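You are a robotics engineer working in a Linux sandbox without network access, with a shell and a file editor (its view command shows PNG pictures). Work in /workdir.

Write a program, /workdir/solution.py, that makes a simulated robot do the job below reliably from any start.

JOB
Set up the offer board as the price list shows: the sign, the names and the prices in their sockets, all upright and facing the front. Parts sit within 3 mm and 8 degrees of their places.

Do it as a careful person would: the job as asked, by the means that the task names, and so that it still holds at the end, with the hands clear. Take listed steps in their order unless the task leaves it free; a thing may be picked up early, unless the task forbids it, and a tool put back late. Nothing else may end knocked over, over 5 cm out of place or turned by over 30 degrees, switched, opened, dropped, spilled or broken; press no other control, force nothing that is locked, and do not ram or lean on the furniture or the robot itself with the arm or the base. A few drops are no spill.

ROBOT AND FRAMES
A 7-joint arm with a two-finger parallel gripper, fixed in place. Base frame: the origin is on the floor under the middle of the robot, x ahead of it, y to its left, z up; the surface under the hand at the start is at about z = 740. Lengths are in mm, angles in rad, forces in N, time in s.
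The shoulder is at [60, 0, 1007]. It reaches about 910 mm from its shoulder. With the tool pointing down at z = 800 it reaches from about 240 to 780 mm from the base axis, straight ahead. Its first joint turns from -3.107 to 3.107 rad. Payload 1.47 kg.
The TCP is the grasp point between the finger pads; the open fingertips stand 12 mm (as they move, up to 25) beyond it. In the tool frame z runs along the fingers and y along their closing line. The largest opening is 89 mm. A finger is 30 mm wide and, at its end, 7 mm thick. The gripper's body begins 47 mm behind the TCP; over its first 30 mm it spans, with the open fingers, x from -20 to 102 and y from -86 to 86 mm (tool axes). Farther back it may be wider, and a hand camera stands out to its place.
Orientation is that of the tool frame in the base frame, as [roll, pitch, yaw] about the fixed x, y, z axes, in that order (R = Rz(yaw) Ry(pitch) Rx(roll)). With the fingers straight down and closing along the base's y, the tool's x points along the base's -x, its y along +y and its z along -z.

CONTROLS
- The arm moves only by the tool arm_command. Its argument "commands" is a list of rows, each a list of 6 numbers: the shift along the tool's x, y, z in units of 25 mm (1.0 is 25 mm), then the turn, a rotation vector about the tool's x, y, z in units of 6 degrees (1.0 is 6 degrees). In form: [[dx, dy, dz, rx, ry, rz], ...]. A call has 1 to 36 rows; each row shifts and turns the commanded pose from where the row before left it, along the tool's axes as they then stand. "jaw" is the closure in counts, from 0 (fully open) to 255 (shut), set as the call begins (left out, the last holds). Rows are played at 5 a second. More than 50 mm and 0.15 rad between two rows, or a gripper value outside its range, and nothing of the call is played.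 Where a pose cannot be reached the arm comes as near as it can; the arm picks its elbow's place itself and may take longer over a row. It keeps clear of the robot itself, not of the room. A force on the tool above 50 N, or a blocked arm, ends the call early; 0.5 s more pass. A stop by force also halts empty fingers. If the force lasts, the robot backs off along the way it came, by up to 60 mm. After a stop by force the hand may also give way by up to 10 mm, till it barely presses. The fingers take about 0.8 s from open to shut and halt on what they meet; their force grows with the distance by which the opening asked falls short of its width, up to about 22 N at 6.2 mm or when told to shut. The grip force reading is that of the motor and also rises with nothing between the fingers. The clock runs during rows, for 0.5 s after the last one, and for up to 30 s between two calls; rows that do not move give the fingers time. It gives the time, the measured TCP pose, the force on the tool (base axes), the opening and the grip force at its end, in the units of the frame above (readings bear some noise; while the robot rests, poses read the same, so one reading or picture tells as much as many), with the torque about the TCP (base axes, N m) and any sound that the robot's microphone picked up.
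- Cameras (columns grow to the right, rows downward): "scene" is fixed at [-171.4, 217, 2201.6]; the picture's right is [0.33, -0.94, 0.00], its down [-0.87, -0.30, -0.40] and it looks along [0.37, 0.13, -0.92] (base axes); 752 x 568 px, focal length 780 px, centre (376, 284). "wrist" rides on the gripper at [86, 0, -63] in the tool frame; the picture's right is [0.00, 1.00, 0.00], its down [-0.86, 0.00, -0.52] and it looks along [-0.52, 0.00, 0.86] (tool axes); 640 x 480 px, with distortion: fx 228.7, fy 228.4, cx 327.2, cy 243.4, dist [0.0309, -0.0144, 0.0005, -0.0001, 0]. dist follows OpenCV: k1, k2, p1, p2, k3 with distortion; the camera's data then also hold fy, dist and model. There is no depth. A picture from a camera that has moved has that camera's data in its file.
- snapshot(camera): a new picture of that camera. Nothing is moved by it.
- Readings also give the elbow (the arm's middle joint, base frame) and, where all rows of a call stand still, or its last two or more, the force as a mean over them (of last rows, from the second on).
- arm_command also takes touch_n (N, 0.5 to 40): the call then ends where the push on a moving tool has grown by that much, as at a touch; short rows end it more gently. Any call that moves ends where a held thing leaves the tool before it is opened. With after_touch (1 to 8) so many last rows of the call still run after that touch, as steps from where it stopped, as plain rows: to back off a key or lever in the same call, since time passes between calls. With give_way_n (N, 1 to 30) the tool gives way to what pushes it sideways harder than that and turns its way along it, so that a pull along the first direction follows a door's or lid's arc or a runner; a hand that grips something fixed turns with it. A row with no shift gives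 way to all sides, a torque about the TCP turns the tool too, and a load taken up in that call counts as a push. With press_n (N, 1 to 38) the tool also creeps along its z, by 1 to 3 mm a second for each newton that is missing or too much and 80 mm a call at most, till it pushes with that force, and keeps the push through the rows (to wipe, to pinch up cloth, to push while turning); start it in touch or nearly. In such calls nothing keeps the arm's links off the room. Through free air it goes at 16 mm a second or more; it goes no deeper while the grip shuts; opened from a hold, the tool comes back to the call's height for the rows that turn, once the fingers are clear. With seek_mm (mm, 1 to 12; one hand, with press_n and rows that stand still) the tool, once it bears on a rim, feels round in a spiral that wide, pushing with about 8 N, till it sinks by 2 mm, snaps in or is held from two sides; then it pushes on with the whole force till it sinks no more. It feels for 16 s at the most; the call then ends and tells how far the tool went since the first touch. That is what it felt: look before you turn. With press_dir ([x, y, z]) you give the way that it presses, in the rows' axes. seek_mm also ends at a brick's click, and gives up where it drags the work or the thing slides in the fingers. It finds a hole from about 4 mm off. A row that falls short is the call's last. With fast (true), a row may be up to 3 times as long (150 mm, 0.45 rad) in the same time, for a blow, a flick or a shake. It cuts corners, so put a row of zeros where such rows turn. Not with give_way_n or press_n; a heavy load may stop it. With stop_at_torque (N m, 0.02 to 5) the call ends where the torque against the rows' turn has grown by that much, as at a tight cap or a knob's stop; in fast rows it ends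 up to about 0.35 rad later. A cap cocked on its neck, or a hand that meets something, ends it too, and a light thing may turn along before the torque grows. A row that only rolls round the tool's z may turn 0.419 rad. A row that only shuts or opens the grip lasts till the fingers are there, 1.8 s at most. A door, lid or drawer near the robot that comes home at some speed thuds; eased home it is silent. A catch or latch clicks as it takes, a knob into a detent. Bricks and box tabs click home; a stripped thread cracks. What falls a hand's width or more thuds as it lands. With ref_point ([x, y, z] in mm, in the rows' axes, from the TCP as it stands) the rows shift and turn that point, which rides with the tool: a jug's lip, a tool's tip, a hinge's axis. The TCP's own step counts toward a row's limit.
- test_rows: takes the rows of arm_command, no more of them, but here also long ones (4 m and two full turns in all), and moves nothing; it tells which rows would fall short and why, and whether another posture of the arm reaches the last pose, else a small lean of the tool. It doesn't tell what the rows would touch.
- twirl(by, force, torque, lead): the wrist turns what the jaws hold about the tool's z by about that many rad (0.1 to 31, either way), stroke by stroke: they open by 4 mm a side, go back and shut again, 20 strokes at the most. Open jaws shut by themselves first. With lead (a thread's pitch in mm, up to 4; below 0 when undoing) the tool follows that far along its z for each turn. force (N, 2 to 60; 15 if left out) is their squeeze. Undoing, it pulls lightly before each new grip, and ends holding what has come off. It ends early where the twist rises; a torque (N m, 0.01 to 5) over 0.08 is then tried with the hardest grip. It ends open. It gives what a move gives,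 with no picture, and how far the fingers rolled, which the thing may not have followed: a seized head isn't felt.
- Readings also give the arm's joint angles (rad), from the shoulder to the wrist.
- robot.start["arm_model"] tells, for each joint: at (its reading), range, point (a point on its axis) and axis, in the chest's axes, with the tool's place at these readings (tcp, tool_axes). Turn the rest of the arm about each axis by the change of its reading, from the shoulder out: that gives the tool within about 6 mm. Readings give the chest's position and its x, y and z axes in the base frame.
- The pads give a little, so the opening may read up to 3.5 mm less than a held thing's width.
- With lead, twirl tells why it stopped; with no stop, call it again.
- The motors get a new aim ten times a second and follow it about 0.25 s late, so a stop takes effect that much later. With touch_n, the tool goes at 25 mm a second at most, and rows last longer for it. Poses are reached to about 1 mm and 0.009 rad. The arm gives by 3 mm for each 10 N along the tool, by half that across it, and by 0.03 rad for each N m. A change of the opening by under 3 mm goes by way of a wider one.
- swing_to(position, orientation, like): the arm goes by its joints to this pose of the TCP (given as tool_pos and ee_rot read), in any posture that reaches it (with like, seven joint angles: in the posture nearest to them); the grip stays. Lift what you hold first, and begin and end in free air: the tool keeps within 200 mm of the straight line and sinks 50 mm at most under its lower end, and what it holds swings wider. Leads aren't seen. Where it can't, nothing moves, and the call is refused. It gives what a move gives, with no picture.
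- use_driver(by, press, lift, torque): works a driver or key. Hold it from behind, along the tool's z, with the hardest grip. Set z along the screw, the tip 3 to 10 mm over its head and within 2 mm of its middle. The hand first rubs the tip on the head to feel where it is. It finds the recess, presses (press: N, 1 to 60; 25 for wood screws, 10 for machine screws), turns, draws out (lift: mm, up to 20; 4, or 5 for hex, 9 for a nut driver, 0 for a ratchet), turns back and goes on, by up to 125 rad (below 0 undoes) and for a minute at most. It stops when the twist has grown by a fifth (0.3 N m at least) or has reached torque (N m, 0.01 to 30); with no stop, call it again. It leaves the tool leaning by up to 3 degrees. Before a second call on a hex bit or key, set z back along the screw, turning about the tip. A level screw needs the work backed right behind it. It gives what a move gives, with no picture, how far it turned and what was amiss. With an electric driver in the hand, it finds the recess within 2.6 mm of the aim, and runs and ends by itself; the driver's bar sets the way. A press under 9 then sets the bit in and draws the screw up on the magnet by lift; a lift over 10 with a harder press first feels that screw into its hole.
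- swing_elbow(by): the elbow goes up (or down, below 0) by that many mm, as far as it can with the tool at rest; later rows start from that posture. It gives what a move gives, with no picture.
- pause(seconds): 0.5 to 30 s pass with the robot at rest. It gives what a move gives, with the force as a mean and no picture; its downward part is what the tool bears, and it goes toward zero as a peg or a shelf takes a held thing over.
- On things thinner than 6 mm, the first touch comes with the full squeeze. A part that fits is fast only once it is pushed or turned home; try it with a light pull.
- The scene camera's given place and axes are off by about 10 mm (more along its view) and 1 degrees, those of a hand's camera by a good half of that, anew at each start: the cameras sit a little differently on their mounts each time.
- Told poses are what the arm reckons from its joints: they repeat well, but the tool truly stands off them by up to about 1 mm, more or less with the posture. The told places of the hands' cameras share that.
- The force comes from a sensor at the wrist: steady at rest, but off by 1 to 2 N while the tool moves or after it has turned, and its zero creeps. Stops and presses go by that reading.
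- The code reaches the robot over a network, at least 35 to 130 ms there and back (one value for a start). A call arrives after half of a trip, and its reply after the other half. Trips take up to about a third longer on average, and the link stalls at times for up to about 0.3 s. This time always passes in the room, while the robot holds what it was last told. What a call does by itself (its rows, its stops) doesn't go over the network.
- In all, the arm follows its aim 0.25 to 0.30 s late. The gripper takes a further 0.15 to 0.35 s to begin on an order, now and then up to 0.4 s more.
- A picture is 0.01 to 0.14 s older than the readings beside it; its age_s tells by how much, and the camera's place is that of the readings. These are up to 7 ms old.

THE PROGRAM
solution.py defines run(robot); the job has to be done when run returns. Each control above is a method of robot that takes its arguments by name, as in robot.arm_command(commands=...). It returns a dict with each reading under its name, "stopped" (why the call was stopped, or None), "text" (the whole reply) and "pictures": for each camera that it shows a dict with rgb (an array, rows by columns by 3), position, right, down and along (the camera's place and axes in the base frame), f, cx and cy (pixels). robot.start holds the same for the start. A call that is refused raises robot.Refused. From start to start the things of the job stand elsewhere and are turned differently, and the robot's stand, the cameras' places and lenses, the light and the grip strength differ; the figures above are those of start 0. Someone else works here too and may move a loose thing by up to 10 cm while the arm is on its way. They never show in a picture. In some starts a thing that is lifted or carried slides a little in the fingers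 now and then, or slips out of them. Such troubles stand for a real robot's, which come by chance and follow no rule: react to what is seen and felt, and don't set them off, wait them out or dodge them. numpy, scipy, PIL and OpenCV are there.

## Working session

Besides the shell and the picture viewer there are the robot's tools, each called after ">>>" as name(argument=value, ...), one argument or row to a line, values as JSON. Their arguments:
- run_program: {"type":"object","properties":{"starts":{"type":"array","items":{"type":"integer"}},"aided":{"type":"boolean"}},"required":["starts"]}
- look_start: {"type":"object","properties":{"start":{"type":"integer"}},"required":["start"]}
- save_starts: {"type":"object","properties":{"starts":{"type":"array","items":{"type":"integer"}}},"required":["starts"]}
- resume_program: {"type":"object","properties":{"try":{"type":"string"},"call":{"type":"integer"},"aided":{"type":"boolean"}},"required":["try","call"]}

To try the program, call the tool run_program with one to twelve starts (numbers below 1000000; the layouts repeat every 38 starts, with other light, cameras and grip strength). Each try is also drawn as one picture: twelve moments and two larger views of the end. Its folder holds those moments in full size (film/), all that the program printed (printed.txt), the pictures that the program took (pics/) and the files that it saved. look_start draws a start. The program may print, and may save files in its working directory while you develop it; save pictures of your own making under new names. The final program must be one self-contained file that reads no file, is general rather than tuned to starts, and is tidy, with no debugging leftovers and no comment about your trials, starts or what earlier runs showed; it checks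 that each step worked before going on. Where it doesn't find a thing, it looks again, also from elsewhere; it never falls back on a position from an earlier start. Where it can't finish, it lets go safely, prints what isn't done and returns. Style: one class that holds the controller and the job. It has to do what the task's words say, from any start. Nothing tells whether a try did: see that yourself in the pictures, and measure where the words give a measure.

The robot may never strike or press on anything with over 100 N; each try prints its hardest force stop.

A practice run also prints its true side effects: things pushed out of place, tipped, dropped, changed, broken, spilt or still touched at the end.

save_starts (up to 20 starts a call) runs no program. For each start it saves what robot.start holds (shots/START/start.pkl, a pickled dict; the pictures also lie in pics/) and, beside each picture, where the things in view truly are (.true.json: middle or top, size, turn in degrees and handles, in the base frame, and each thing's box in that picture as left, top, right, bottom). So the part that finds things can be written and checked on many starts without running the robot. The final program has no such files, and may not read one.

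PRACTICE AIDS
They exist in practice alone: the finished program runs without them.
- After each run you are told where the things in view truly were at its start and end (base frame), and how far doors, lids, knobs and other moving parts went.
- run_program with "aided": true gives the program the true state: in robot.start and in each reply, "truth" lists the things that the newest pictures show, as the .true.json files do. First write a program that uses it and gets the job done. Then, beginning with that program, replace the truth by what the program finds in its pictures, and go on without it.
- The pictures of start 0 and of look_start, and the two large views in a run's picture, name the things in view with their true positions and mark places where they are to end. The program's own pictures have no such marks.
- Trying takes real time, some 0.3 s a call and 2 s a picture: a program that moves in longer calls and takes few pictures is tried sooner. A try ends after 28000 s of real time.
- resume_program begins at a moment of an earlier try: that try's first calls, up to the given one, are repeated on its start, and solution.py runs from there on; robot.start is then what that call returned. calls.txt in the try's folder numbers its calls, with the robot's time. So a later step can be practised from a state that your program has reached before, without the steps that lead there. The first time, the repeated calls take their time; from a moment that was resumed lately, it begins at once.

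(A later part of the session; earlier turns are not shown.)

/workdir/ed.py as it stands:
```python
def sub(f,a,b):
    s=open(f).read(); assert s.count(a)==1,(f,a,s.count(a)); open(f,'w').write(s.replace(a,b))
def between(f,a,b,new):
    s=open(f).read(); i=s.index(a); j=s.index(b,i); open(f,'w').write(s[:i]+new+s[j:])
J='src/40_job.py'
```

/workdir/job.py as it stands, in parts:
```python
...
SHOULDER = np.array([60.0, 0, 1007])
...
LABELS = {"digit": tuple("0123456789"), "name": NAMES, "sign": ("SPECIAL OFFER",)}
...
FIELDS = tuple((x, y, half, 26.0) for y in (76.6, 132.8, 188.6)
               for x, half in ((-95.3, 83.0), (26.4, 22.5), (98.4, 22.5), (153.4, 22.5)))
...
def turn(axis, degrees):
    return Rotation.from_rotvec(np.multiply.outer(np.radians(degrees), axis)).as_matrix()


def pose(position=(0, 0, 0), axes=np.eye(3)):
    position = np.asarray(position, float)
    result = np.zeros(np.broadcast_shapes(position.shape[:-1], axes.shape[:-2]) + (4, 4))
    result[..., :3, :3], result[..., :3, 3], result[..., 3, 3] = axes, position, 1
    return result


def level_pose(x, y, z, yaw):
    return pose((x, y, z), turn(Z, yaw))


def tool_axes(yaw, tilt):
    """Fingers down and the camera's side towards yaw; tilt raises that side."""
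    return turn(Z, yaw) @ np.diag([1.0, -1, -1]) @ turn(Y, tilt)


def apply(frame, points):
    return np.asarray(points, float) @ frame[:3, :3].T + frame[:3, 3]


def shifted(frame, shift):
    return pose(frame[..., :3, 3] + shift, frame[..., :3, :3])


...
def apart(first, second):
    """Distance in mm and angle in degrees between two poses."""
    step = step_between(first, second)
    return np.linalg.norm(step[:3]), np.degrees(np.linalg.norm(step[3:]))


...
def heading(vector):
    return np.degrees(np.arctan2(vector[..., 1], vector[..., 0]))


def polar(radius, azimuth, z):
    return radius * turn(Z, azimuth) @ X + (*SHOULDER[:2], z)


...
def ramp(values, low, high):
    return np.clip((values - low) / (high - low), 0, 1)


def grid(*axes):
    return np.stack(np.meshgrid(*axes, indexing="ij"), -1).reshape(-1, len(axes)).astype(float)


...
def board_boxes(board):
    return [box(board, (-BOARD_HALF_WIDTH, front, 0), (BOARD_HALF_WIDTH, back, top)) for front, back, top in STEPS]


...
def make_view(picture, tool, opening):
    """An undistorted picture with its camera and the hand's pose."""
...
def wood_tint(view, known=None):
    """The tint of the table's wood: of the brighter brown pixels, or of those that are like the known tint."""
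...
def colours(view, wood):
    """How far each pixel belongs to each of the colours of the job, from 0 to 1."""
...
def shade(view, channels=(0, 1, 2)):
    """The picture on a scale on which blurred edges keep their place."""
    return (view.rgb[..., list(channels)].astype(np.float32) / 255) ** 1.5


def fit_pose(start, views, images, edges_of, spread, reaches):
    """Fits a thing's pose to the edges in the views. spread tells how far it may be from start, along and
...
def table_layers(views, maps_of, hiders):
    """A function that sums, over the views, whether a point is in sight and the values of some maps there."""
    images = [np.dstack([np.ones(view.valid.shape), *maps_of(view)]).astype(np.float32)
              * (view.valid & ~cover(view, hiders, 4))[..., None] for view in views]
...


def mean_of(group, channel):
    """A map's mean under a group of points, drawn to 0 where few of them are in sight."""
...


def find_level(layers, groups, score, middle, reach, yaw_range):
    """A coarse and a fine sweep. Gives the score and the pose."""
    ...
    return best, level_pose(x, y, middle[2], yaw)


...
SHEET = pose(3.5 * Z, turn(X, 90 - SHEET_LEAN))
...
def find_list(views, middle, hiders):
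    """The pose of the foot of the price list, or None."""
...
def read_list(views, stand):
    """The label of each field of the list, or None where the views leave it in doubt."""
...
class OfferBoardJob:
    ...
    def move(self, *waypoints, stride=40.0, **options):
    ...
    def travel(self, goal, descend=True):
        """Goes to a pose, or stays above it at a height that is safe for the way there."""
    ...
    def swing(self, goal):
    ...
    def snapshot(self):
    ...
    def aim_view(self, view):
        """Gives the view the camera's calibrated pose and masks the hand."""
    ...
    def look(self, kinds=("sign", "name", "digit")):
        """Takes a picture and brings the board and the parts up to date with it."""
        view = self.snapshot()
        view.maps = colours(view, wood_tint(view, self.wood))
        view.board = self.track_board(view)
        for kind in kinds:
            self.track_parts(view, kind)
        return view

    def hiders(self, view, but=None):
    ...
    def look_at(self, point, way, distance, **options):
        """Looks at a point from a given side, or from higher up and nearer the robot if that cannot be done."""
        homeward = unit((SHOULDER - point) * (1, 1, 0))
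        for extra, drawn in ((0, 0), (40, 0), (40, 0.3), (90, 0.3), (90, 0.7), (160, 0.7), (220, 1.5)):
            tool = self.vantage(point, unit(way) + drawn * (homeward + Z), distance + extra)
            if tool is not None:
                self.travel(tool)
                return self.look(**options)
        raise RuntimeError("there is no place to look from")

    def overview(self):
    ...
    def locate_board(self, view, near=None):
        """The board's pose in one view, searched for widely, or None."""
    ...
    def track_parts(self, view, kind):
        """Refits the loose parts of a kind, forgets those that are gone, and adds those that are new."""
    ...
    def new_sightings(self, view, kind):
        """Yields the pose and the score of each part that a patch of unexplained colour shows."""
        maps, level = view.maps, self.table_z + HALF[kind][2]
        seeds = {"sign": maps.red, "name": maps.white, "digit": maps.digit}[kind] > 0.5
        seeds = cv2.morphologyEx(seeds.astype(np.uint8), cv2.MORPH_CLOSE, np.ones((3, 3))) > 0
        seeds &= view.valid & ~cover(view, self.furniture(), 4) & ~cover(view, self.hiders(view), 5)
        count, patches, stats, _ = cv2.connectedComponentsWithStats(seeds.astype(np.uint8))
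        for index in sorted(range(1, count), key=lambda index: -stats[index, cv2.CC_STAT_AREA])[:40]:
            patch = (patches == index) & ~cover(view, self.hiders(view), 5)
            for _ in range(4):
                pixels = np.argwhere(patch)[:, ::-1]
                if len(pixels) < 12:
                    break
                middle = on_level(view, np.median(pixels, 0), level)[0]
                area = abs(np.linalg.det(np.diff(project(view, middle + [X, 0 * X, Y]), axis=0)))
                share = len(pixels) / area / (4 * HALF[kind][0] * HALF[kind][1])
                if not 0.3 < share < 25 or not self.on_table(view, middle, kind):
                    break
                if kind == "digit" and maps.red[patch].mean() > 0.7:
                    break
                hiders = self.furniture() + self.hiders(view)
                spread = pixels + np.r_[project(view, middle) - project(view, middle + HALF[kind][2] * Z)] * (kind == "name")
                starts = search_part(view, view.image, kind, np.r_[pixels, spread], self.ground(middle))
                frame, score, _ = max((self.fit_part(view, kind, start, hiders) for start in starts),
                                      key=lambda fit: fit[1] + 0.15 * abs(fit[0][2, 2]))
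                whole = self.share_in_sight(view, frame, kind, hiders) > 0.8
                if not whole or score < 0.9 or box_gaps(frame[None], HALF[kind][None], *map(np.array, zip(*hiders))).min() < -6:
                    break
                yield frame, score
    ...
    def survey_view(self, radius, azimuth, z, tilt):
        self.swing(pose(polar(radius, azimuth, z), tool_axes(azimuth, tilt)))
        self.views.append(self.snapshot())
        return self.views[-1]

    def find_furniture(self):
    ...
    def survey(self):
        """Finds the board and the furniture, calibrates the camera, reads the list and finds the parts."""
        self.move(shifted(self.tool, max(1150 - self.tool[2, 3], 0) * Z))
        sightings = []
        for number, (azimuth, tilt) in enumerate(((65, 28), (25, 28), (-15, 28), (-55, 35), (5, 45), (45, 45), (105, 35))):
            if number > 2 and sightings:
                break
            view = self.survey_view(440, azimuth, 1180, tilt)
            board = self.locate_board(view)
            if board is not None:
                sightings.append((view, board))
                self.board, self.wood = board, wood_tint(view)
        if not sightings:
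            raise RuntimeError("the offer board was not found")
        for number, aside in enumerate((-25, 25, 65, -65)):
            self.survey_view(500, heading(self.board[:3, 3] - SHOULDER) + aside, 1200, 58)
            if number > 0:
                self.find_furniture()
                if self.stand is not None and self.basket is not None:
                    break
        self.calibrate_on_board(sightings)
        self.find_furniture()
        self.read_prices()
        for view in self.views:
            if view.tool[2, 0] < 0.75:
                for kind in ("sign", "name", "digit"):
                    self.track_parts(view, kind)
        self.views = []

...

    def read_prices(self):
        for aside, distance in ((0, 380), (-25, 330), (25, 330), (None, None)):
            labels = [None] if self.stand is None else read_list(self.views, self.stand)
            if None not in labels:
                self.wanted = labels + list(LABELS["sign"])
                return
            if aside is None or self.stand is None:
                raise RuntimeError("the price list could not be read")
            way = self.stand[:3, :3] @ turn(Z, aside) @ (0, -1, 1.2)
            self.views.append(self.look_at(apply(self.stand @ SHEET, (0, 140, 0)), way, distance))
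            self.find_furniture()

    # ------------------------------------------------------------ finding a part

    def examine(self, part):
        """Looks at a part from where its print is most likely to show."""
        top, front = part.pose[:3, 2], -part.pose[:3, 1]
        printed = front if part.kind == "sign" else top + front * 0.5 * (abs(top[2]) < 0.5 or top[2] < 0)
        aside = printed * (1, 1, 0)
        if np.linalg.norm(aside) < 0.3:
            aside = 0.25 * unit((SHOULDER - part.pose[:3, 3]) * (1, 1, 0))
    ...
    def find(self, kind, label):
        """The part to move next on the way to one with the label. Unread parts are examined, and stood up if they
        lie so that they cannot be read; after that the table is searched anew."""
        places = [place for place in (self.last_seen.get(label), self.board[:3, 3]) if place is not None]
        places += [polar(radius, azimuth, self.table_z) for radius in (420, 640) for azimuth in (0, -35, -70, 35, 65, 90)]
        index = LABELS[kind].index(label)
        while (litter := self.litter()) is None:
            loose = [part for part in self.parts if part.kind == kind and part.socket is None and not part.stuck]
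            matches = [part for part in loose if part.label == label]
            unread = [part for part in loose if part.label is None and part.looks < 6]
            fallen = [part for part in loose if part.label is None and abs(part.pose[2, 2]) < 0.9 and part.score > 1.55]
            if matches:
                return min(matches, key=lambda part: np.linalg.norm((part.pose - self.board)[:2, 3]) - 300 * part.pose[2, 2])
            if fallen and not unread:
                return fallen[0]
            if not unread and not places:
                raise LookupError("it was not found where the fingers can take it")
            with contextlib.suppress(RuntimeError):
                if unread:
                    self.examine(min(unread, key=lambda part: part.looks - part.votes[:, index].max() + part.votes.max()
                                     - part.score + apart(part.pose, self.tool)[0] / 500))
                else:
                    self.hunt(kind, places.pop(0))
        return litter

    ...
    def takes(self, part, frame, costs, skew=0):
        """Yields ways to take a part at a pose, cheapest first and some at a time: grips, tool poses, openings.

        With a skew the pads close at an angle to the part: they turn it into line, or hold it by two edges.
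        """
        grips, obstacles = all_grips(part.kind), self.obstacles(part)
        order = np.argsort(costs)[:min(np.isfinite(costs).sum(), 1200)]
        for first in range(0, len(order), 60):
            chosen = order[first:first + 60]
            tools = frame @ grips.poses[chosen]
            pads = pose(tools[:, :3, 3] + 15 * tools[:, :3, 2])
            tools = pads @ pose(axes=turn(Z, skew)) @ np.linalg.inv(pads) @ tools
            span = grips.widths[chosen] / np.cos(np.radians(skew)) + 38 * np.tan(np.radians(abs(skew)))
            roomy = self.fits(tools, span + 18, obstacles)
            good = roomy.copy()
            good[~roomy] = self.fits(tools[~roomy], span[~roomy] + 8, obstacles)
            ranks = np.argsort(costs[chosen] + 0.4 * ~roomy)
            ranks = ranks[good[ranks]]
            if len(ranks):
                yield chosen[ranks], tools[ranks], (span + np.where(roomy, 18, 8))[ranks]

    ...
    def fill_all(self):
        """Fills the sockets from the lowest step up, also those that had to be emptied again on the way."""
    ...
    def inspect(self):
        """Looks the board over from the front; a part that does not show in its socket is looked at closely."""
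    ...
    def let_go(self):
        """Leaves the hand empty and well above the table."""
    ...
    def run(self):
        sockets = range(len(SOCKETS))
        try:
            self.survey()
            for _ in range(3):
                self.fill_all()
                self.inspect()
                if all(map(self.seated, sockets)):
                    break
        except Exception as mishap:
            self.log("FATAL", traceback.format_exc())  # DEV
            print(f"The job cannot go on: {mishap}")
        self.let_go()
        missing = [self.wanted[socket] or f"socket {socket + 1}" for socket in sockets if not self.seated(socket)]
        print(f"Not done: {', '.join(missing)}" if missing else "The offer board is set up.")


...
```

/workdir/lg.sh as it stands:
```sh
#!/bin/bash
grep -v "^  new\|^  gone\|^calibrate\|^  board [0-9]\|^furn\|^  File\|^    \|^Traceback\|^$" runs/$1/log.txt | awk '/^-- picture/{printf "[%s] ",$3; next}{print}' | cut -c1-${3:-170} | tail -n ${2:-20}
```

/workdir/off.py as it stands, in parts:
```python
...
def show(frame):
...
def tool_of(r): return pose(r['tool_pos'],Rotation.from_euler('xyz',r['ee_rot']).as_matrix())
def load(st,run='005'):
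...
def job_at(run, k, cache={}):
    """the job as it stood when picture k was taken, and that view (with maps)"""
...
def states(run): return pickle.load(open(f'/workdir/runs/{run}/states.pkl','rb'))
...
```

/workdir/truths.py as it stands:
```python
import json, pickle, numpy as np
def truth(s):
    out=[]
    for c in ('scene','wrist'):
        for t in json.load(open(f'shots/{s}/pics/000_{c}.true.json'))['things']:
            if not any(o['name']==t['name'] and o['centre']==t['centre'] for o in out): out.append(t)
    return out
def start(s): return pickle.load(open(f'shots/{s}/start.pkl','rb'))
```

View /workdir/tmp/a.png

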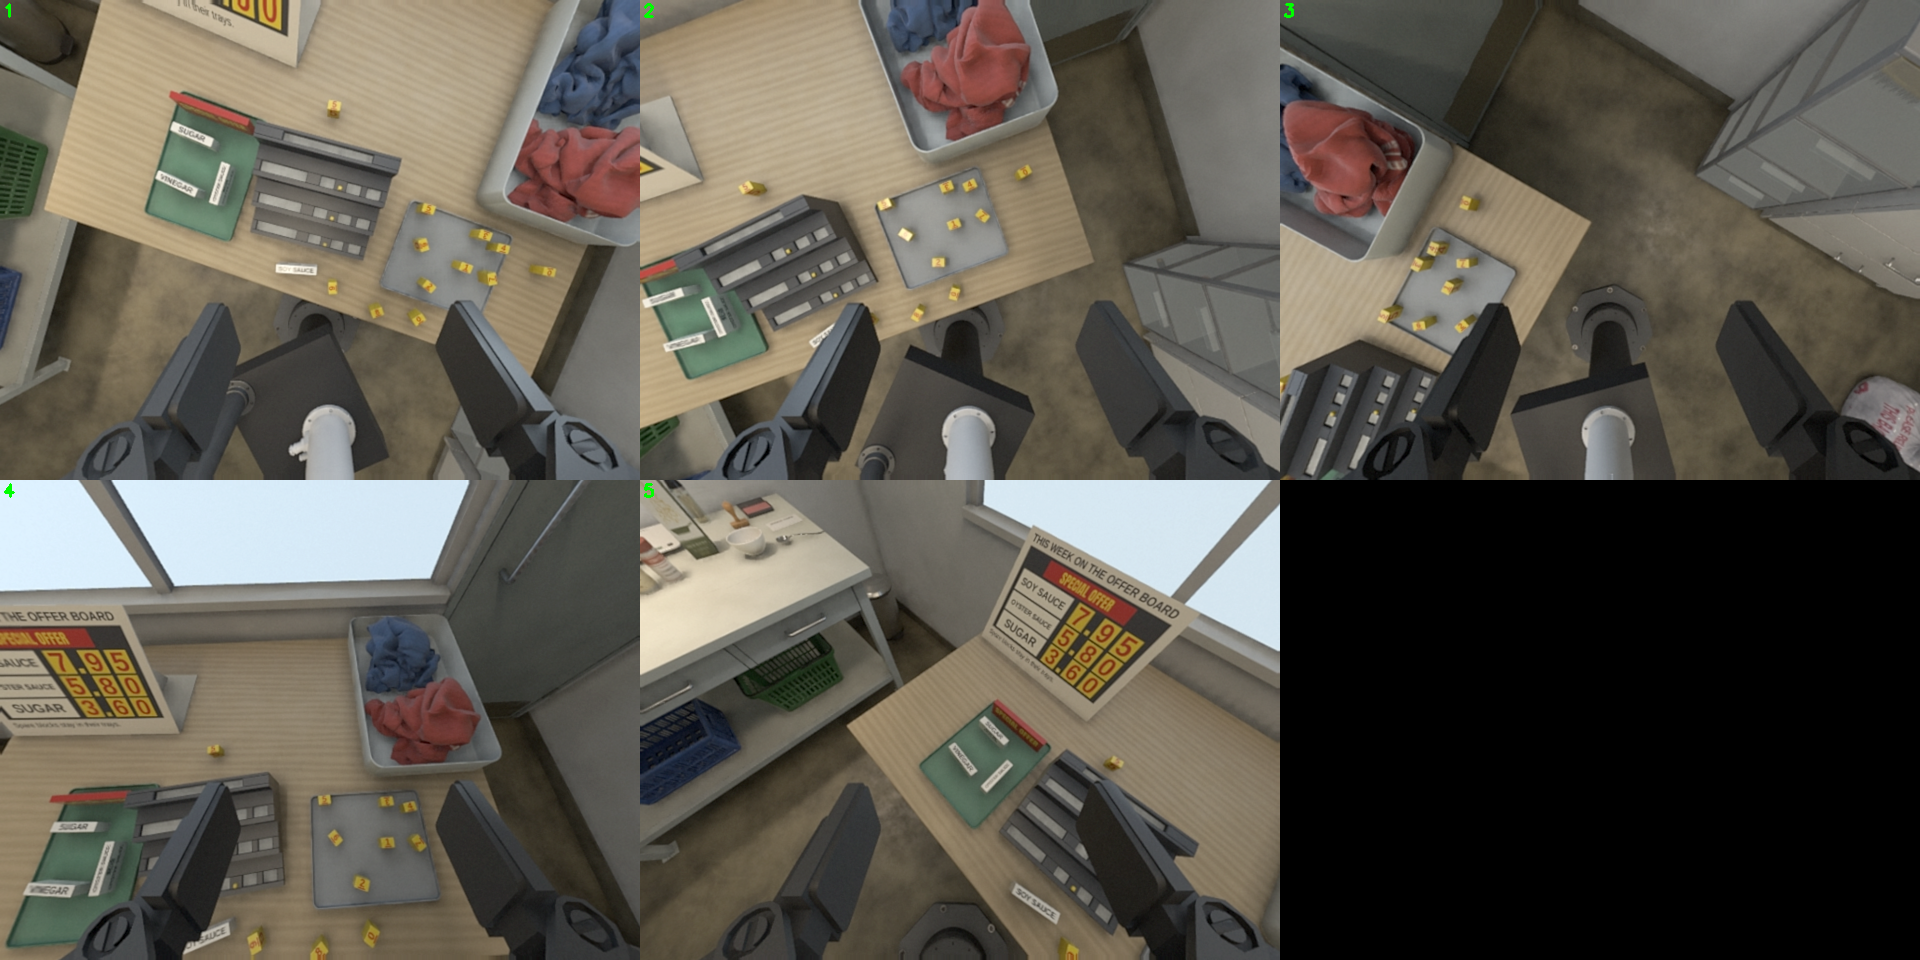

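```bash
cd /workdir && cat > t46.py <<'EOF'
from off import *
import job
rec={}
fl,fp=job.find_level,job.fit_pose
def fl2(*a): r=fl(*a); rec['score']=r[0]; rec['coarse']=r[1]; return r
def fp2(*a): r=fp(*a); rec['support']=r[1]; rec['count']=r[2]; rec['fit']=r[0]; return r
job.find_level,job.fit_pose=fl2,fp2
for run in sys.argv[1:]:
    J,v=job_at(run,5); V=[job_at(run,k)[1] for k in range(1,6)]
    for v in V: J.aim_view(v); v.maps=colours(v,wood_tint(v,J.wood))
    mid=np.r_[J.board[:2,3],J.table_z]; out=[]
    t=[t for v in V for t in v.truth or [] if t['name']=='price list']
    for W in (V,V[1:3]):
        job.find_list(W,mid,board_boxes(J.board)); out.append('score %.2f support %.2f n %d %s'%(rec['score'],rec['support'],rec['count'],show(rec['coarse'])[:22]))
    print(run,' | '.join(out),flush=True)
EOF
timeout 550 python t46.py 021_start49 016_start4 019_start22 020_start{38,39,40,41,42,43,44,45,46,47} 021_start{53,54,55,58}
```

```text
021_start49 score 1.61 support 0.11 n 124 [-305 1101 740|yaw -62 | score 1.50 support 0.03 n 143 [935 -257 740|yaw 79 u
016_start4 score 2.26 support 0.23 n 335 [724 399 740|yaw -92 u | score 2.36 support 0.79 n 136 [701 389 740|yaw -85 u
019_start22 score 2.67 support 0.41 n 247 [402 779 740|yaw -31 u | score 2.26 support 0.94 n 47 [395 759 740|yaw -30 u
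020_start38 score 2.13 support 0.56 n 269 [377 778 740|yaw -32 u | score 1.52 support 0.13 n 112 [824 366 740|yaw -106 
020_start39 score 1.95 support 0.96 n 241 [275 857 740|yaw -51 u | score 1.53 support 0.19 n 112 [775 392 740|yaw -95 u
020_start40 score 2.33 support 0.90 n 247 [323 854 740|yaw -43 u | score 1.52 support 1.00 n 29 [323 844 740|yaw -44 u
020_start41 score 2.58 support 0.90 n 259 [366 776 740|yaw -33 u | score 1.98 support 1.00 n 42 [369 793 740|yaw -32 u
020_start42 score 2.53 support 0.78 n 349 [709 378 740|yaw -86 u | score 2.37 support 0.92 n 137 [707 376 740|yaw -87 u
020_start43 score 2.74 support 0.85 n 263 [164 852 740|yaw -47 u | score 1.53 support 0.01 n 135 [964 -195 740|yaw 74 u
020_start44 score 2.35 support 0.86 n 354 [705 442 740|yaw -85 u | score 2.11 support 1.00 n 110 [715 449 740|yaw -89 u
020_start45 score 2.74 support 0.97 n 222 [276 841 740|yaw -49 u | score 1.91 support 0.96 n 28 [276 836 740|yaw -51 u
020_start46 score 2.51 support 0.82 n 229 [373 869 740|yaw -38 u | score 1.71 support 1.00 n 24 [371 874 740|yaw -37 u
020_start47 score 2.42 support 0.90 n 311 [294 703 740|yaw -30 u | score 1.91 support 0.99 n 53 [294 725 740|yaw -30 u
021_start53 score 2.11 support 0.71 n 368 [659 294 740|yaw -89 u | score 2.02 support 0.79 n 189 [654 287 740|yaw -84 u
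021_start54 score 2.47 support 0.78 n 270 [306 777 740|yaw -39 u | score 1.97 support 1.00 n 42 [301 765 740|yaw -42 u
021_start55 score 2.67 support 0.77 n 254 [224 802 740|yaw -43 u | score 1.86 support 1.00 n 32 [222 784 740|yaw -43 u
021_start58 score 2.62 support 0.82 n 404 [657 375 740|yaw -90 u | score 2.47 support 0.91 n 157 [659 375 740|yaw -89 u
```

```bash
cd /workdir && cat > mkcache.py <<'EOF'
from off import *
import os
os.makedirs('tmp/survey',exist_ok=True)
for d in sorted(glob.glob('runs/0[12][0-9]_start*')):
    run=d.split('/')[1]
    if run<'015' or os.path.exists(f'tmp/survey/{run}.pkl') or not os.path.exists(d+'/states.pkl'): continue
    st,calls=pickle.load(open(d+'/calls.pkl','rb')); S=states(run); r=st; P=[]; T={}
    for n,k,rep in calls:
        if 'tool_pos' in rep: r=rep
        if n=='snapshot':
            if len(P)<5: P.append((list(rep['pictures'].values())[0],tool_of(r),r['grip_width']))
            for t in rep.get('truth') or []: T.setdefault(t['name'],t)
    cal=next((s for s in S[1:] if s['calibrated']),None)
    pickle.dump((P,S[5],cal,T),open(f'tmp/survey/{run}.pkl','wb'))
EOF
timeout 560 python mkcache.py; ls tmp/survey | wc -l; df -h /workdir | tail -1; cat > sv.py <<'EOF'
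from off import *
RUNS=[f.split('/')[-1][:-4] for f in sorted(glob.glob('/workdir/tmp/survey/*.pkl'))]
def survey_of(run,calibrated=False):
    P,s5,cal,T=pickle.load(open(f'/workdir/tmp/survey/{run}.pkl','rb'))
    J=OfferBoardJob(types.SimpleNamespace(start={})); vars(J).update(s5)
    if calibrated and cal: J.mount,J.table_z,J.calibrated=cal['mount'],cal['table_z'],True
    for p,tool,w in P:
        v=make_view({**p,'rgb':cv2.imdecode(p['rgb'],1)},tool,w); J.aim_view(v); v.maps=colours(v,wood_tint(v,J.wood)); J.views.append(v)
    t=T.get('price list'); true=None
    if t: true=level_pose(*t['centre'][:2],740,t['yaw'])@pose((0,-96,0))
    return J,true,T
EOF
cat > t47.py <<'EOF'
from sv import *
rows = [y for _, y, _, _ in FIELDS[::4]]
G=[grid([x + dx for x, _, _, _ in FIELDS[1:4] for dx in (-10, 10)], rows, [0]), grid(range(-100, 101, 50), [238], [0]),
   np.r_[grid(range(-160, -20, 30), rows, [0]), grid(range(-180, 181, 60), (15, 280), [0])],
   np.r_[grid((-4, 55, 68, 183), rows, [0]), grid((-170, -140, 140, 170), [238], [0])]]
R=[]
for run in RUNS:
    J,true,T=survey_of(run,True)
    if true is None: print(run,'no truth'); continue
    L=table_layers(J.views,lambda v:[v.maps.yellow,v.maps.red,v.maps.grey,v.maps.light],board_boxes(J.board))
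    m=[L(apply(true@SHEET,g)[None])[0].mean(0) for g in G]; m=[x[1:]/x[0] for x in m]
    R.append([m[0][0],m[0][1],m[1][0],m[1][1],m[2][2],m[2][3],m[3][3],m[2][3]-m[3][3],m[2][0]+m[2][1],m[3][0]+m[3][1]])
    if 'start49' in run: print(run,np.array(R[-1]))
R=np.array(R); print('tile y, tile r, banner y, banner r, pale grey, pale light, dark light, diff, pale digit, dark digit'); print(np.percentile(R,[0,5,50,95,100],axis=0))
EOF
```

```text
64
/dev/vda        252G  8.4G   73G  11% /
```

```bash
cd /workdir && timeout 560 python t47.py
```

```text
015_start22 no truth
019_start14 no truth
021_start49 no truth
tile y, tile r, banner y, banner r, pale grey, pale light, dark light, diff, pale digit, dark digit
[[ 0.2   0.29  0.22  0.54  0.05 -0.06 -1.19  0.83  0.    0.  ]
 [ 0.24  0.52  0.28  0.59  0.1  -0.02 -1.16  1.06  0.    0.  ]
 [ 0.36  0.71  0.41  0.69  0.61  0.02 -1.12  1.14  0.    0.  ]
 [ 0.61  0.81  0.53  0.83  0.95  0.07 -1.04  1.17  0.    0.12]
 [ 0.83  0.83  0.59  0.86  0.99  0.09 -0.76  1.18  0.    0.25]]
```

```bash
cd /workdir && cat > e_.py <<'EOF'
from ed import *
between('src/26_furn.py', 'def find_list(', 'def read_list(', '''def find_list(views, middle, hiders):
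    """The pose of the foot of the price list, or None. Its print is yellow and red, with pale and dark round it."""
    layers = table_layers(views, lambda view: [view.maps.yellow, view.maps.red, ramp(view.maps.light, -0.8, -0.25)], hiders)
    rows = [y for _, y, _, _ in FIELDS[::4]]
    groups = [np.r_[grid([x + dx for x, _, _, _ in FIELDS[1:4] for dx in (-10, 10)], rows, [0]), grid(range(-100, 101, 50), [238], [0])],
              np.r_[grid(range(-160, -20, 30), rows, [0]), grid(range(-180, 181, 60), (15, 280), [0])],
              np.r_[grid((-4, 55, 68, 183), rows, [0]), grid((-170, -140, 140, 170), [238], [0])]]

    def score(printed, pale, dark):
        coloured = sum(mean_of(group, 1) + mean_of(group, 2) for group in (pale, dark))
        return 2 * np.sqrt(mean_of(printed, 1) * mean_of(printed, 2)) + mean_of(pale, 3) - mean_of(dark, 3) - coloured

    best, stand = find_level(layers, [apply(SHEET, group) for group in groups], score, middle, 750, 360)
    stand, support, count = fit_pose(stand, views, [shade(view) for view in views], sheet_edges,
                                     (10, 10, 3, 0.01, 0.005, 0.05), (4, 3, 2, 1.5))
    return stand if best > 1 or (support > 0.5 and count > 50) else None


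''')
EOF
python e_.py; cat > t48.py <<'EOF'
from sv import *
import job
rec={}
fl,fp=job.find_level,job.fit_pose
def fl2(*a): r=fl(*a); rec['score']=r[0]; rec['coarse']=r[1]; return r
def fp2(*a): r=fp(*a); rec['support']=r[1]; rec['count']=r[2]; rec['fit']=r[0]; return r
job.find_level,job.fit_pose=fl2,fp2
W=['SUGAR','3','6','0','OYSTER SAUCE','5','8','0','SOY SAUCE','7','9','5']
for run in RUNS[int(sys.argv[1])::2]:
    out=[]
    for cal in (0,1):
        J,true,T=survey_of(run,cal); mid=np.r_[J.board[:2,3],J.table_z]
        s=job.find_list(J.views,mid,board_boxes(J.board))
        out.append('%.2f %.2f %s'%(rec['score'],rec['support'],'?' if true is None else np.round(apart(true,rec['fit']))))
        if cal: L=read_list(J.views,s) if s is not None else []; out.append('read ok' if L==W else str(L))
        if not cal:
            job.find_list(J.views[2:3],mid,board_boxes(J.board)); out.append('(third view alone %.2f %s)'%(rec['score'],'?' if true is None else round(apart(true,rec['fit'])[0])))
    print(run,' | '.join(out),flush=True)
EOF
(timeout 570 python t48.py 0 > tmp/l0.txt 2>&1 &) ; timeout 570 python t48.py 1 > tmp/l1.txt 2>&1; sleep 5; sort tmp/l0.txt tmp/l1.txt | cut -c1-150
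```

```text
015_start18 1.91 0.66 [34.  2.] | (third view alone 0.79 526) | 1.93 0.99 [4. 0.] | read ok
015_start19 1.87 0.81 [26.  2.] | (third view alone 0.82 529) | 1.94 0.98 [4. 0.] | read ok
015_start22 1.70 0.52 ? | (third view alone 0.81 ?) | 1.97 0.99 ? | read ok
015_start33 1.86 0.87 [7. 1.] | (third view alone 0.82 541) | 1.94 0.99 [4. 0.] | read ok
015_start6 1.86 0.53 [20.  1.] | (third view alone 1.55 10) | 2.00 0.98 [3. 0.] | read ok
015_start7 1.86 0.92 [10.  1.] | (third view alone 0.80 524) | 1.91 0.99 [5. 0.] | read ok
016_start0 1.98 0.82 [11.  0.] | (third view alone 0.81 373) | 1.93 0.64 [3. 1.] | read ok
016_start1 1.90 0.93 [15.  2.] | (third view alone 1.06 528) | 1.92 0.99 [3. 0.] | read ok
016_start10 1.57 0.65 [6. 3.] | (third view alone 0.81 509) | 1.92 0.85 [6. 1.] | read ok
016_start11 1.73 0.85 [6. 1.] | (third view alone 0.82 551) | 1.95 0.99 [4. 1.] | read ok
016_start12 1.60 0.75 [18.  1.] | (third view alone 0.79 523) | 1.92 0.98 [6. 1.] | read ok
016_start2 1.89 0.81 [16.  2.] | (third view alone 0.81 439) | 1.94 0.99 [4. 0.] | read ok
016_start4 1.59 0.23 [17.  4.] | (third view alone 1.62 4) | 1.98 0.96 [3. 1.] | read ok
016_start5 1.97 0.81 [13.  1.] | (third view alone 0.82 567) | 1.98 0.98 [4. 1.] | read ok
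016_start8 1.97 0.93 [9. 1.] | (third view alone 0.81 454) | 1.98 1.00 [4. 1.] | read ok
016_start9 1.90 0.74 [16.  1.] | (third view alone 0.82 364) | 1.96 0.91 [5. 0.] | read ok
017_start15 1.91 0.71 [4. 1.] | (third view alone 1.72 14) | 1.89 0.82 [3. 1.] | read ok
017_start16 1.91 0.71 [9. 1.] | (third view alone 0.83 418) | 1.93 0.98 [3. 1.] | read ok
017_start17 1.86 0.73 [5. 1.] | (third view alone 0.81 395) | 1.93 0.97 [2. 1.] | read ok
017_start20 1.93 0.79 [7. 1.] | (third view alone 1.65 7) | 1.96 0.95 [3. 0.] | read ok
017_start21 1.93 0.75 [14.  0.] | (third view alone 0.81 570) | 1.97 1.00 [3. 1.] | read ok
017_start23 1.90 0.63 [10.  2.] | (third view alone 0.82 496) | 1.93 0.98 [3. 1.] | read ok
017_start24 1.93 0.68 [23.  1.] | (third view alone 0.83 479) | 1.92 0.99 [4. 0.] | read ok
017_start26 1.93 0.97 [7. 0.] | (third view alone 0.82 488) | 1.93 0.98 [4. 0.] | read ok
017_start27 1.75 0.66 [8. 2.] | (third view alone 0.82 537) | 1.92 0.99 [5. 0.] | read ok
017_start28 1.90 0.82 [11.  1.] | (third view alone 0.83 453) | 1.95 0.98 [2. 1.] | read ok
018_start19 1.86 0.81 [26.  2.] | (third view alone 0.82 531) | 1.95 0.98 [4. 0.] | read ok
018_start26 1.87 0.84 [10.  2.] | (third view alone 0.82 494) | 1.89 0.87 [7. 1.] | read ok
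018_start27 1.79 0.68 [8. 2.] | (third view alone 0.82 530) | 1.91 0.99 [5. 0.] | read ok
018_start29 1.92 0.77 [3. 0.] | (third view alone 1.52 6) | 1.93 0.97 [3. 0.] | read ok
018_start30 1.92 0.65 [18.  1.] | (third view alone 0.82 429) | 1.97 0.99 [4. 1.] | read ok
018_start31 1.88 0.75 [11.  1.] | (third view alone 1.21 55) | 1.93 0.96 [3. 0.] | read ok
018_start32 1.94 0.91 [9. 1.] | (third view alone 1.40 7) | 1.97 0.97 [4. 0.] | read ok
018_start34 1.69 0.51 [11.  1.] | (third view alone 1.08 269) | 1.94 0.97 [2. 0.] | read ok
018_start35 1.55 0.72 [11.  1.] | (third view alone 1.02 351) | 1.97 0.98 [4. 1.] | read ok
018_start36 1.88 0.90 [10.  0.] | (third view alone 0.81 418) | 1.96 0.99 [3. 0.] | read ok
019_start13 1.80 0.86 [11.  1.] | (third view alone 0.81 418) | 1.92 0.96 [4. 0.] | read ok
019_start14 1.92 0.98 ? | (third view alone 0.82 ?) | 1.93 0.99 ? | read ok
019_start19 1.88 0.82 [26.  2.] | (third view alone 0.81 524) | 1.93 0.99 [4. 0.] | read ok
019_start22 1.70 0.64 [16.  1.] | (third view alone 0.81 388) | 1.98 0.99 [3. 1.] | read ok
019_start25 1.85 0.72 [5. 1.] | (third view alone 1.05 247) | 1.92 0.97 [3. 0.] | read ok
019_start3 1.92 0.95 [7. 2.] | (third view alone 0.82 410) | 1.92 0.98 [3. 1.] | read ok
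019_start33 1.85 0.85 [7. 1.] | (third view alone 0.81 462) | 1.96 0.98 [4. 0.] | read ok
019_start37 1.71 0.65 [11.  2.] | (third view alone 0.81 456) | 1.89 0.98 [5. 1.] | read ok
019_start57 1.90 0.93 [10.  1.] | (third view alone 0.82 509) | 1.95 0.99 [4. 0.] | read ok
019_start6 1.91 0.52 [14.  1.] | (third view alone 1.54 11) | 1.98 0.97 [3. 0.] | read ok
020_start38 1.84 0.57 [8. 2.] | (third view alone 0.79 388) | 1.94 1.00 [3. 1.] | read ok
020_start39 1.89 0.96 [6. 1.] | (third view alone 1.06 521) | 1.93 0.99 [4. 0.] | read ok
020_start40 1.91 0.90 [10.  1.] | (third view alone 0.82 486) | 1.95 0.98 [4. 0.] | read ok
020_start41 1.93 0.83 [7. 1.] | (third view alone 0.81 378) | 1.94 0.98 [3. 1.] | read ok
020_start42 1.92 0.77 [11.  1.] | (third view alone 1.64 8) | 1.97 0.97 [2. 1.] | read ok
020_start43 1.90 0.85 [8. 0.] | (third view alone 0.82 538) | 1.94 0.99 [3. 1.] | read ok
020_start44 1.94 0.76 [4. 1.] | (third view alone 1.43 9) | 1.93 0.95 [3. 0.] | read ok
020_start45 1.90 0.97 [13.  0.] | (third view alone 0.79 513) | 1.90 0.98 [3. 0.] | read ok
020_start46 1.93 0.82 [11.  1.] | (third view alone 0.81 448) | 1.95 1.00 [5. 1.] | read ok
020_start47 1.98 0.90 [4. 1.] | (third view alone 0.82 369) | 2.01 0.98 [3. 1.] | read ok
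021_start48 1.87 0.88 [13.  0.] | (third view alone 0.81 521) | 1.91 0.99 [4. 1.] | read ok
021_start49 1.35 0.38 ? | (third view alone 0.83 ?) | 1.35 0.38 ? | [None, '3', None, None, None, '5', None, None, None, '7', None, None]
021_start50 1.75 0.62 [13.  2.] | (third view alone 0.81 466) | 1.94 0.99 [4. 1.] | read ok
021_start53 1.89 0.69 [10.  2.] | (third view alone 1.73 2) | 1.96 0.91 [3. 1.] | read ok
021_start54 1.90 0.78 [11.  2.] | (third view alone 0.83 423) | 1.97 0.98 [4. 1.] | read ok
021_start55 1.91 0.77 [11.  1.] | (third view alone 0.81 392) | 1.97 0.98 [3. 0.] | read ok
021_start58 1.93 0.83 [7. 0.] | (third view alone 1.63 5) | 1.98 0.95 [3. 0.] | read ok
021_start59 1.91 0.99 [2. 0.] | (third view alone 0.89 734) | 1.91 0.99 [2. 0.] | read ok
```

```bash
cd /workdir && cat > e_.py <<'EOF'
from ed import *
sub('src/26_furn.py', '''    stand, support, count = fit_pose(stand, views, [shade(view) for view in views], sheet_edges,
                                     (10, 10, 3, 0.01, 0.005, 0.05), (4, 3, 2, 1.5))
    return stand if best > 1 or (support > 0.5 and count > 50) else None
''', '''    if best < 1.25:
        return None
    return fit_pose(stand, views, [shade(view) for view in views], sheet_edges, (10, 10, 3, 0.01, 0.005, 0.05), (4, 3, 2, 1.5))[0]
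''')
sub(J, '''        self.swing(pose(polar(radius, azimuth, z), tool_axes(azimuth, tilt)))
        self.views.append''', '''        """Takes a picture from high up, or from where the hand is if the arm finds no way there."""
        if self.tool[2, 3] < 1140:
            self.move(shifted(self.tool, (1150 - self.tool[2, 3]) * Z))
        with contextlib.suppress(self.robot.Refused):
            self.swing(pose(polar(radius, azimuth, z), tool_axes(azimuth, tilt)))
        self.views.append''')
sub(J, '''        self.move(shifted(self.tool, max(1150 - self.tool[2, 3], 0) * Z))
        sightings = []
''', '''        sightings, self.views = [], []
''')
sub(J, '''                    self.track_parts(view, kind)
        self.views = []
''', '''                    self.track_parts(view, kind)
''')
sub(J, '''            self.travel(tool)
            view = self.snapshot()
            board = self.locate_board(view, self.board)
''', '''            with contextlib.suppress(RuntimeError):
                self.travel(tool)
            view = self.snapshot()
            board = self.locate_board(view, self.board)
''')
between(J, '    def read_prices(self):', '    # ------------------------------------------------------------ finding a part', '''    def read_prices(self):
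        """Reads the list from the views so far, and from further ones while it is not found or not clear."""
        for aside in (0, -25, 25, -45, 45, None):
            labels = [None] if self.stand is None else read_list(self.views, self.stand)
            if None not in labels:
                self.wanted = labels + list(LABELS["sign"])
                return
            if aside is None:
                raise RuntimeError("the price list could not be read")
            with contextlib.suppress(RuntimeError):
                if self.stand is None:
                    self.survey_view(560, heading(self.board[:3, 3] - SHOULDER) + aside, 1200, 50)
                else:
                    way = self.stand[:3, :3] @ turn(Z, aside) @ (0, -1, 1.2)
                    self.views.append(self.look_at(apply(self.stand @ SHEET, (0, 140, 0)), way, 350))
            self.find_furniture()

''')
between(J, '''        try:
            self.survey()''', '''        self.let_go()
        missing''', '''        for _ in range(4):
            try:
                if None in self.wanted:
                    self.survey()
                self.fill_all()
                self.inspect()
                if all(map(self.seated, sockets)):
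                    break
            except Exception as mishap:
                self.log("FATAL", traceback.format_exc())  # DEV
                print(f"Interrupted: {mishap}")
''')
sub(J, '''        order = np.argsort(costs)[:min(np.isfinite(costs).sum(), 1200)]
        for first in range(0, len(order), 60):
            chosen = order[first:first + 60]
            tools''', '''        order = np.argsort(costs)[:np.isfinite(costs).sum()]
        for chosen in filter(len, np.split(order, 60 * np.cumsum(1 + np.arange(24) // 3))):
            tools''')
EOF
python e_.py; ./lg.sh 021_start50 2000 | cut -c1-150 | grep -v "^  board" | awk '/serve 4/{f=1} f' | head -90
```

```text
serve 4 OYSTER SAUCE [69 586 763|yaw -46 up -0.00 -0.00 1.00]
[28] move [69 586 785|yaw 134 up 0.00 0.00 -1.00] open 36 to 4  grip [-0.  0. 22.]
picked 17.9 18.0
TEST DROP [6.3 5.  0. ]
SOUND ['heard: thud']
MISHAP test drop [316 548 931|yaw 135 up -0.00 0.00 -1.00] 
[29] [30] [31] [32]   pinpoint name [287 524 775|yaw -47 up 0.00 0.23 0.97] 0.64 0.31
[33] [34] [35] [36]   pinpoint name [287 524 775|yaw -47 up 0.00 0.21 0.98] 0.7 0.35
examine name [287 524 775|yaw -47 up 0.00 -0.21 -0.98] 1
[37]   shows None 0.45 34
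[38] [39] [40] [41]   pinpoint name [277 515 784|yaw 133 up -0.00 -1.00 0.07] 0.52 0.31
[42] [43] [44] [45]   pinpoint name [284 521 775|yaw -47 up 0.01 0.04 -1.00] 0.76 0.31
examine name [284 521 775|yaw -47 up 0.01 0.04 -1.00] 1
[46]   shows None 0.99 33
examine name [284 521 775|yaw -47 up 0.01 0.04 -1.00] 2
[47]   shows None 1.0 34
serve 4 None [284 521 775|yaw -47 up 0.01 0.04 -1.00]
LOOSEN 6
PUSH [-24.   0.   0.] [329 476 807|yaw -45 up 0.00 0.00 -1.00]
  pushed to 0.7312575462107602
[48] [49] [50] [51]   pinpoint name [265 539 775|yaw 135 up -0.00 0.01 -1.00] 0.87 0.3
examine name [265 539 775|yaw 135 up -0.00 0.01 -1.00] 1
[52]   shows None 0.88 43
examine name [265 539 775|yaw 135 up -0.00 0.01 -1.00] 2
[53]   shows None 0.9 42
serve 4 None [265 539 775|yaw 135 up -0.00 0.01 -1.00]
[54]   shows None 1.0 30
move [232 572 808|yaw -45 up 0.64 -0.01 -0.77] open 36 to None [224 414 785|yaw -247 up 1.00 0.00 0.00] grip [ 46.6   0.  -33. ]
picked 17.9 18.0
[55]   hold 0.84 [ 1.8  0.  -0.4] 0.7
  lowered -0.2 [ 0.7 -0.3]
examine name [224 415 784|yaw -247 up 1.00 -0.00 -0.00] 1
[56] examine name [224 414 785|yaw -67 up -1.00 -0.00 -0.00] 2
[57] examine name [224 414 785|yaw -68 up -1.00 -0.00 -0.00] 3
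[58] [59] [60] [61] [62] [63]   pinpoint name [234 414 785|yaw -2 up -0.96 -0.25 -0.09] 0.35 -0.13
[64] [65] [66] [67] [68] [69]   pinpoint name [377 -591 786|yaw -70 up 0.85 -0.09 0.52] 0.15 -0.11
[70]   board searched [ 9.5 -3.4  0.4  0.1  0.1 -0.9]
examine name [223 414 785|yaw -67 up -1.00 -0.00 -0.00] 1
[71] [72] examine name [224 415 785|yaw -67 up -1.00 -0.00 0.00] 1
[73] [74] [75] [76] [77]   pinpoint name [223 415 784|yaw -67 up 1.00 -0.00 0.00] 0.87 -0.01
examine name [223 415 784|yaw -67 up -1.00 -0.00 -0.00] 1
[78] [79] [80] [81] [82] [83]   pinpoint name [629 -658 775|yaw -45 up 0.87 -0.49 -0.00] 0.17 0.22
[84] [85] [86]   pinpoint name [639 -577 785|yaw -134 up 0.96 -0.03 -0.29] 0.18 -0.0
[87] [88] [89] [90]   pinpoint name [311 -760 798|yaw 45 up 1.00 0.06 -0.00] 0.21 -0.03
[91] [92] [93]   pinpoint name [407 -675 782|yaw 104 up -0.95 0.12 0.28] 0.12 -0.07
[94] [95] examine name [221 413 785|yaw -229 up -1.00 -0.00 0.00] 1
[96] [97] NOT FOUND     ~~~~~~~~~~^^^^^^^^
LookupError: it was not found where the fingers can take it
serve 5 5 [357 332 759|yaw -177 up -0.00 0.00 1.00]
[98] move [358 332 781|yaw 2 up 0.00 0.00 -1.00] open 36 to 5  grip [-0.  0. 22.]
picked 17.9 18.0
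[99]   hold 0.9 [ 0.9  0.2 -0.3] 0.5
  line up [ -0.9  -0.8 116.5   0.2  -0.6  -0.1]
  lowered 1.0 [0.5 0.3]
[100]   shows 5 0.9 32
serve 6 8 [420 205 759|yaw -177 up -0.00 0.00 1.00]
[101] move [422 205 781|yaw -177 up -0.00 -0.00 -1.00] open 36 to 6  grip [-2.  0. 22.]
picked 17.9 18.0
TEST DROP [-8.7  4.8  0. ]
SOUND ['heard: thud']
MISHAP test drop [397 451 940|yaw -45 up -0.00 -0.00 -1.00] 
[102] [103] [104] [105]   pinpoint digit [437 435 797|yaw -112 up -0.01 1.00 0.00] 0.95 0.94
examine digit [437 435 797|yaw 68 up 0.01 1.00 -0.00] 1
[106]   shows None 0.98 34
examine digit [436 436 797|yaw 68 up 0.01 1.00 -0.00] 2
[107]   shows None 0.95 27
serve 6 None [436 436 797|yaw 68 up 0.01 1.00 -0.00]
[108]   shows None 1.0 40
move [429 417 814|yaw 68 up 0.94 -0.00 -0.33] open 54 to None [542 349 758|yaw -144 up -1.00 0.00 0.00] grip [-19.4  17.4   0. ]
picked 35.9 36.0
[109]   hold 0.93 [ 0.  -0.2 -0.4] 0.5
  lowered 0.5 [-0.1 -0.6]
examine digit [542 350 758|yaw -144 up -1.00 -0.00 0.00] 1
[110] serve 6 8 [539 351 758|yaw -144 up -1.00 0.00 -0.00]
[111] move [525 340 777|yaw 36 up 0.77 -0.00 -0.64] open 36 to None [542 349 763|yaw 81 up 0.00 0.00 1.00] grip [-19.6   0.   18.5]
picked 17.9 18.0
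[112]   hold 0.8 [ 0.5  0.1 -0.2] 0.1
  lowered -0.1 [-0.1 -0.7]
serve 6 8 [542 350 762|yaw 81 up 0.00 -0.00 1.00]
[113] move [541 350 785|yaw -99 up 0.00 -0.00 -1.00] open 36 to 6  grip [-0.  0. 22.]
picked 17.9 18.0
[114]   hold 0.93 [ 2.2  0.1 -0.6] 0.5
  line up [ -2.8  -0.1 117.5  -0.3  -0.4  -0.1]
  lowered 5.9 [-0.2  0.1]
[115]   hold 0.92 [-0.1  0.1 -0.5] 0.2
  probed 1.7 0.0 6.9
  probed -1.7 0.0 0.4
[116]   shows 8 0.95 32
serve 7 0 [586 448 759|yaw -35 up 0.00 0.00 1.00]
[117] move [587 449 781|yaw -37 up 0.00 0.00 -1.00] open 36 to 7  grip [ 0.  0. 22.]
```

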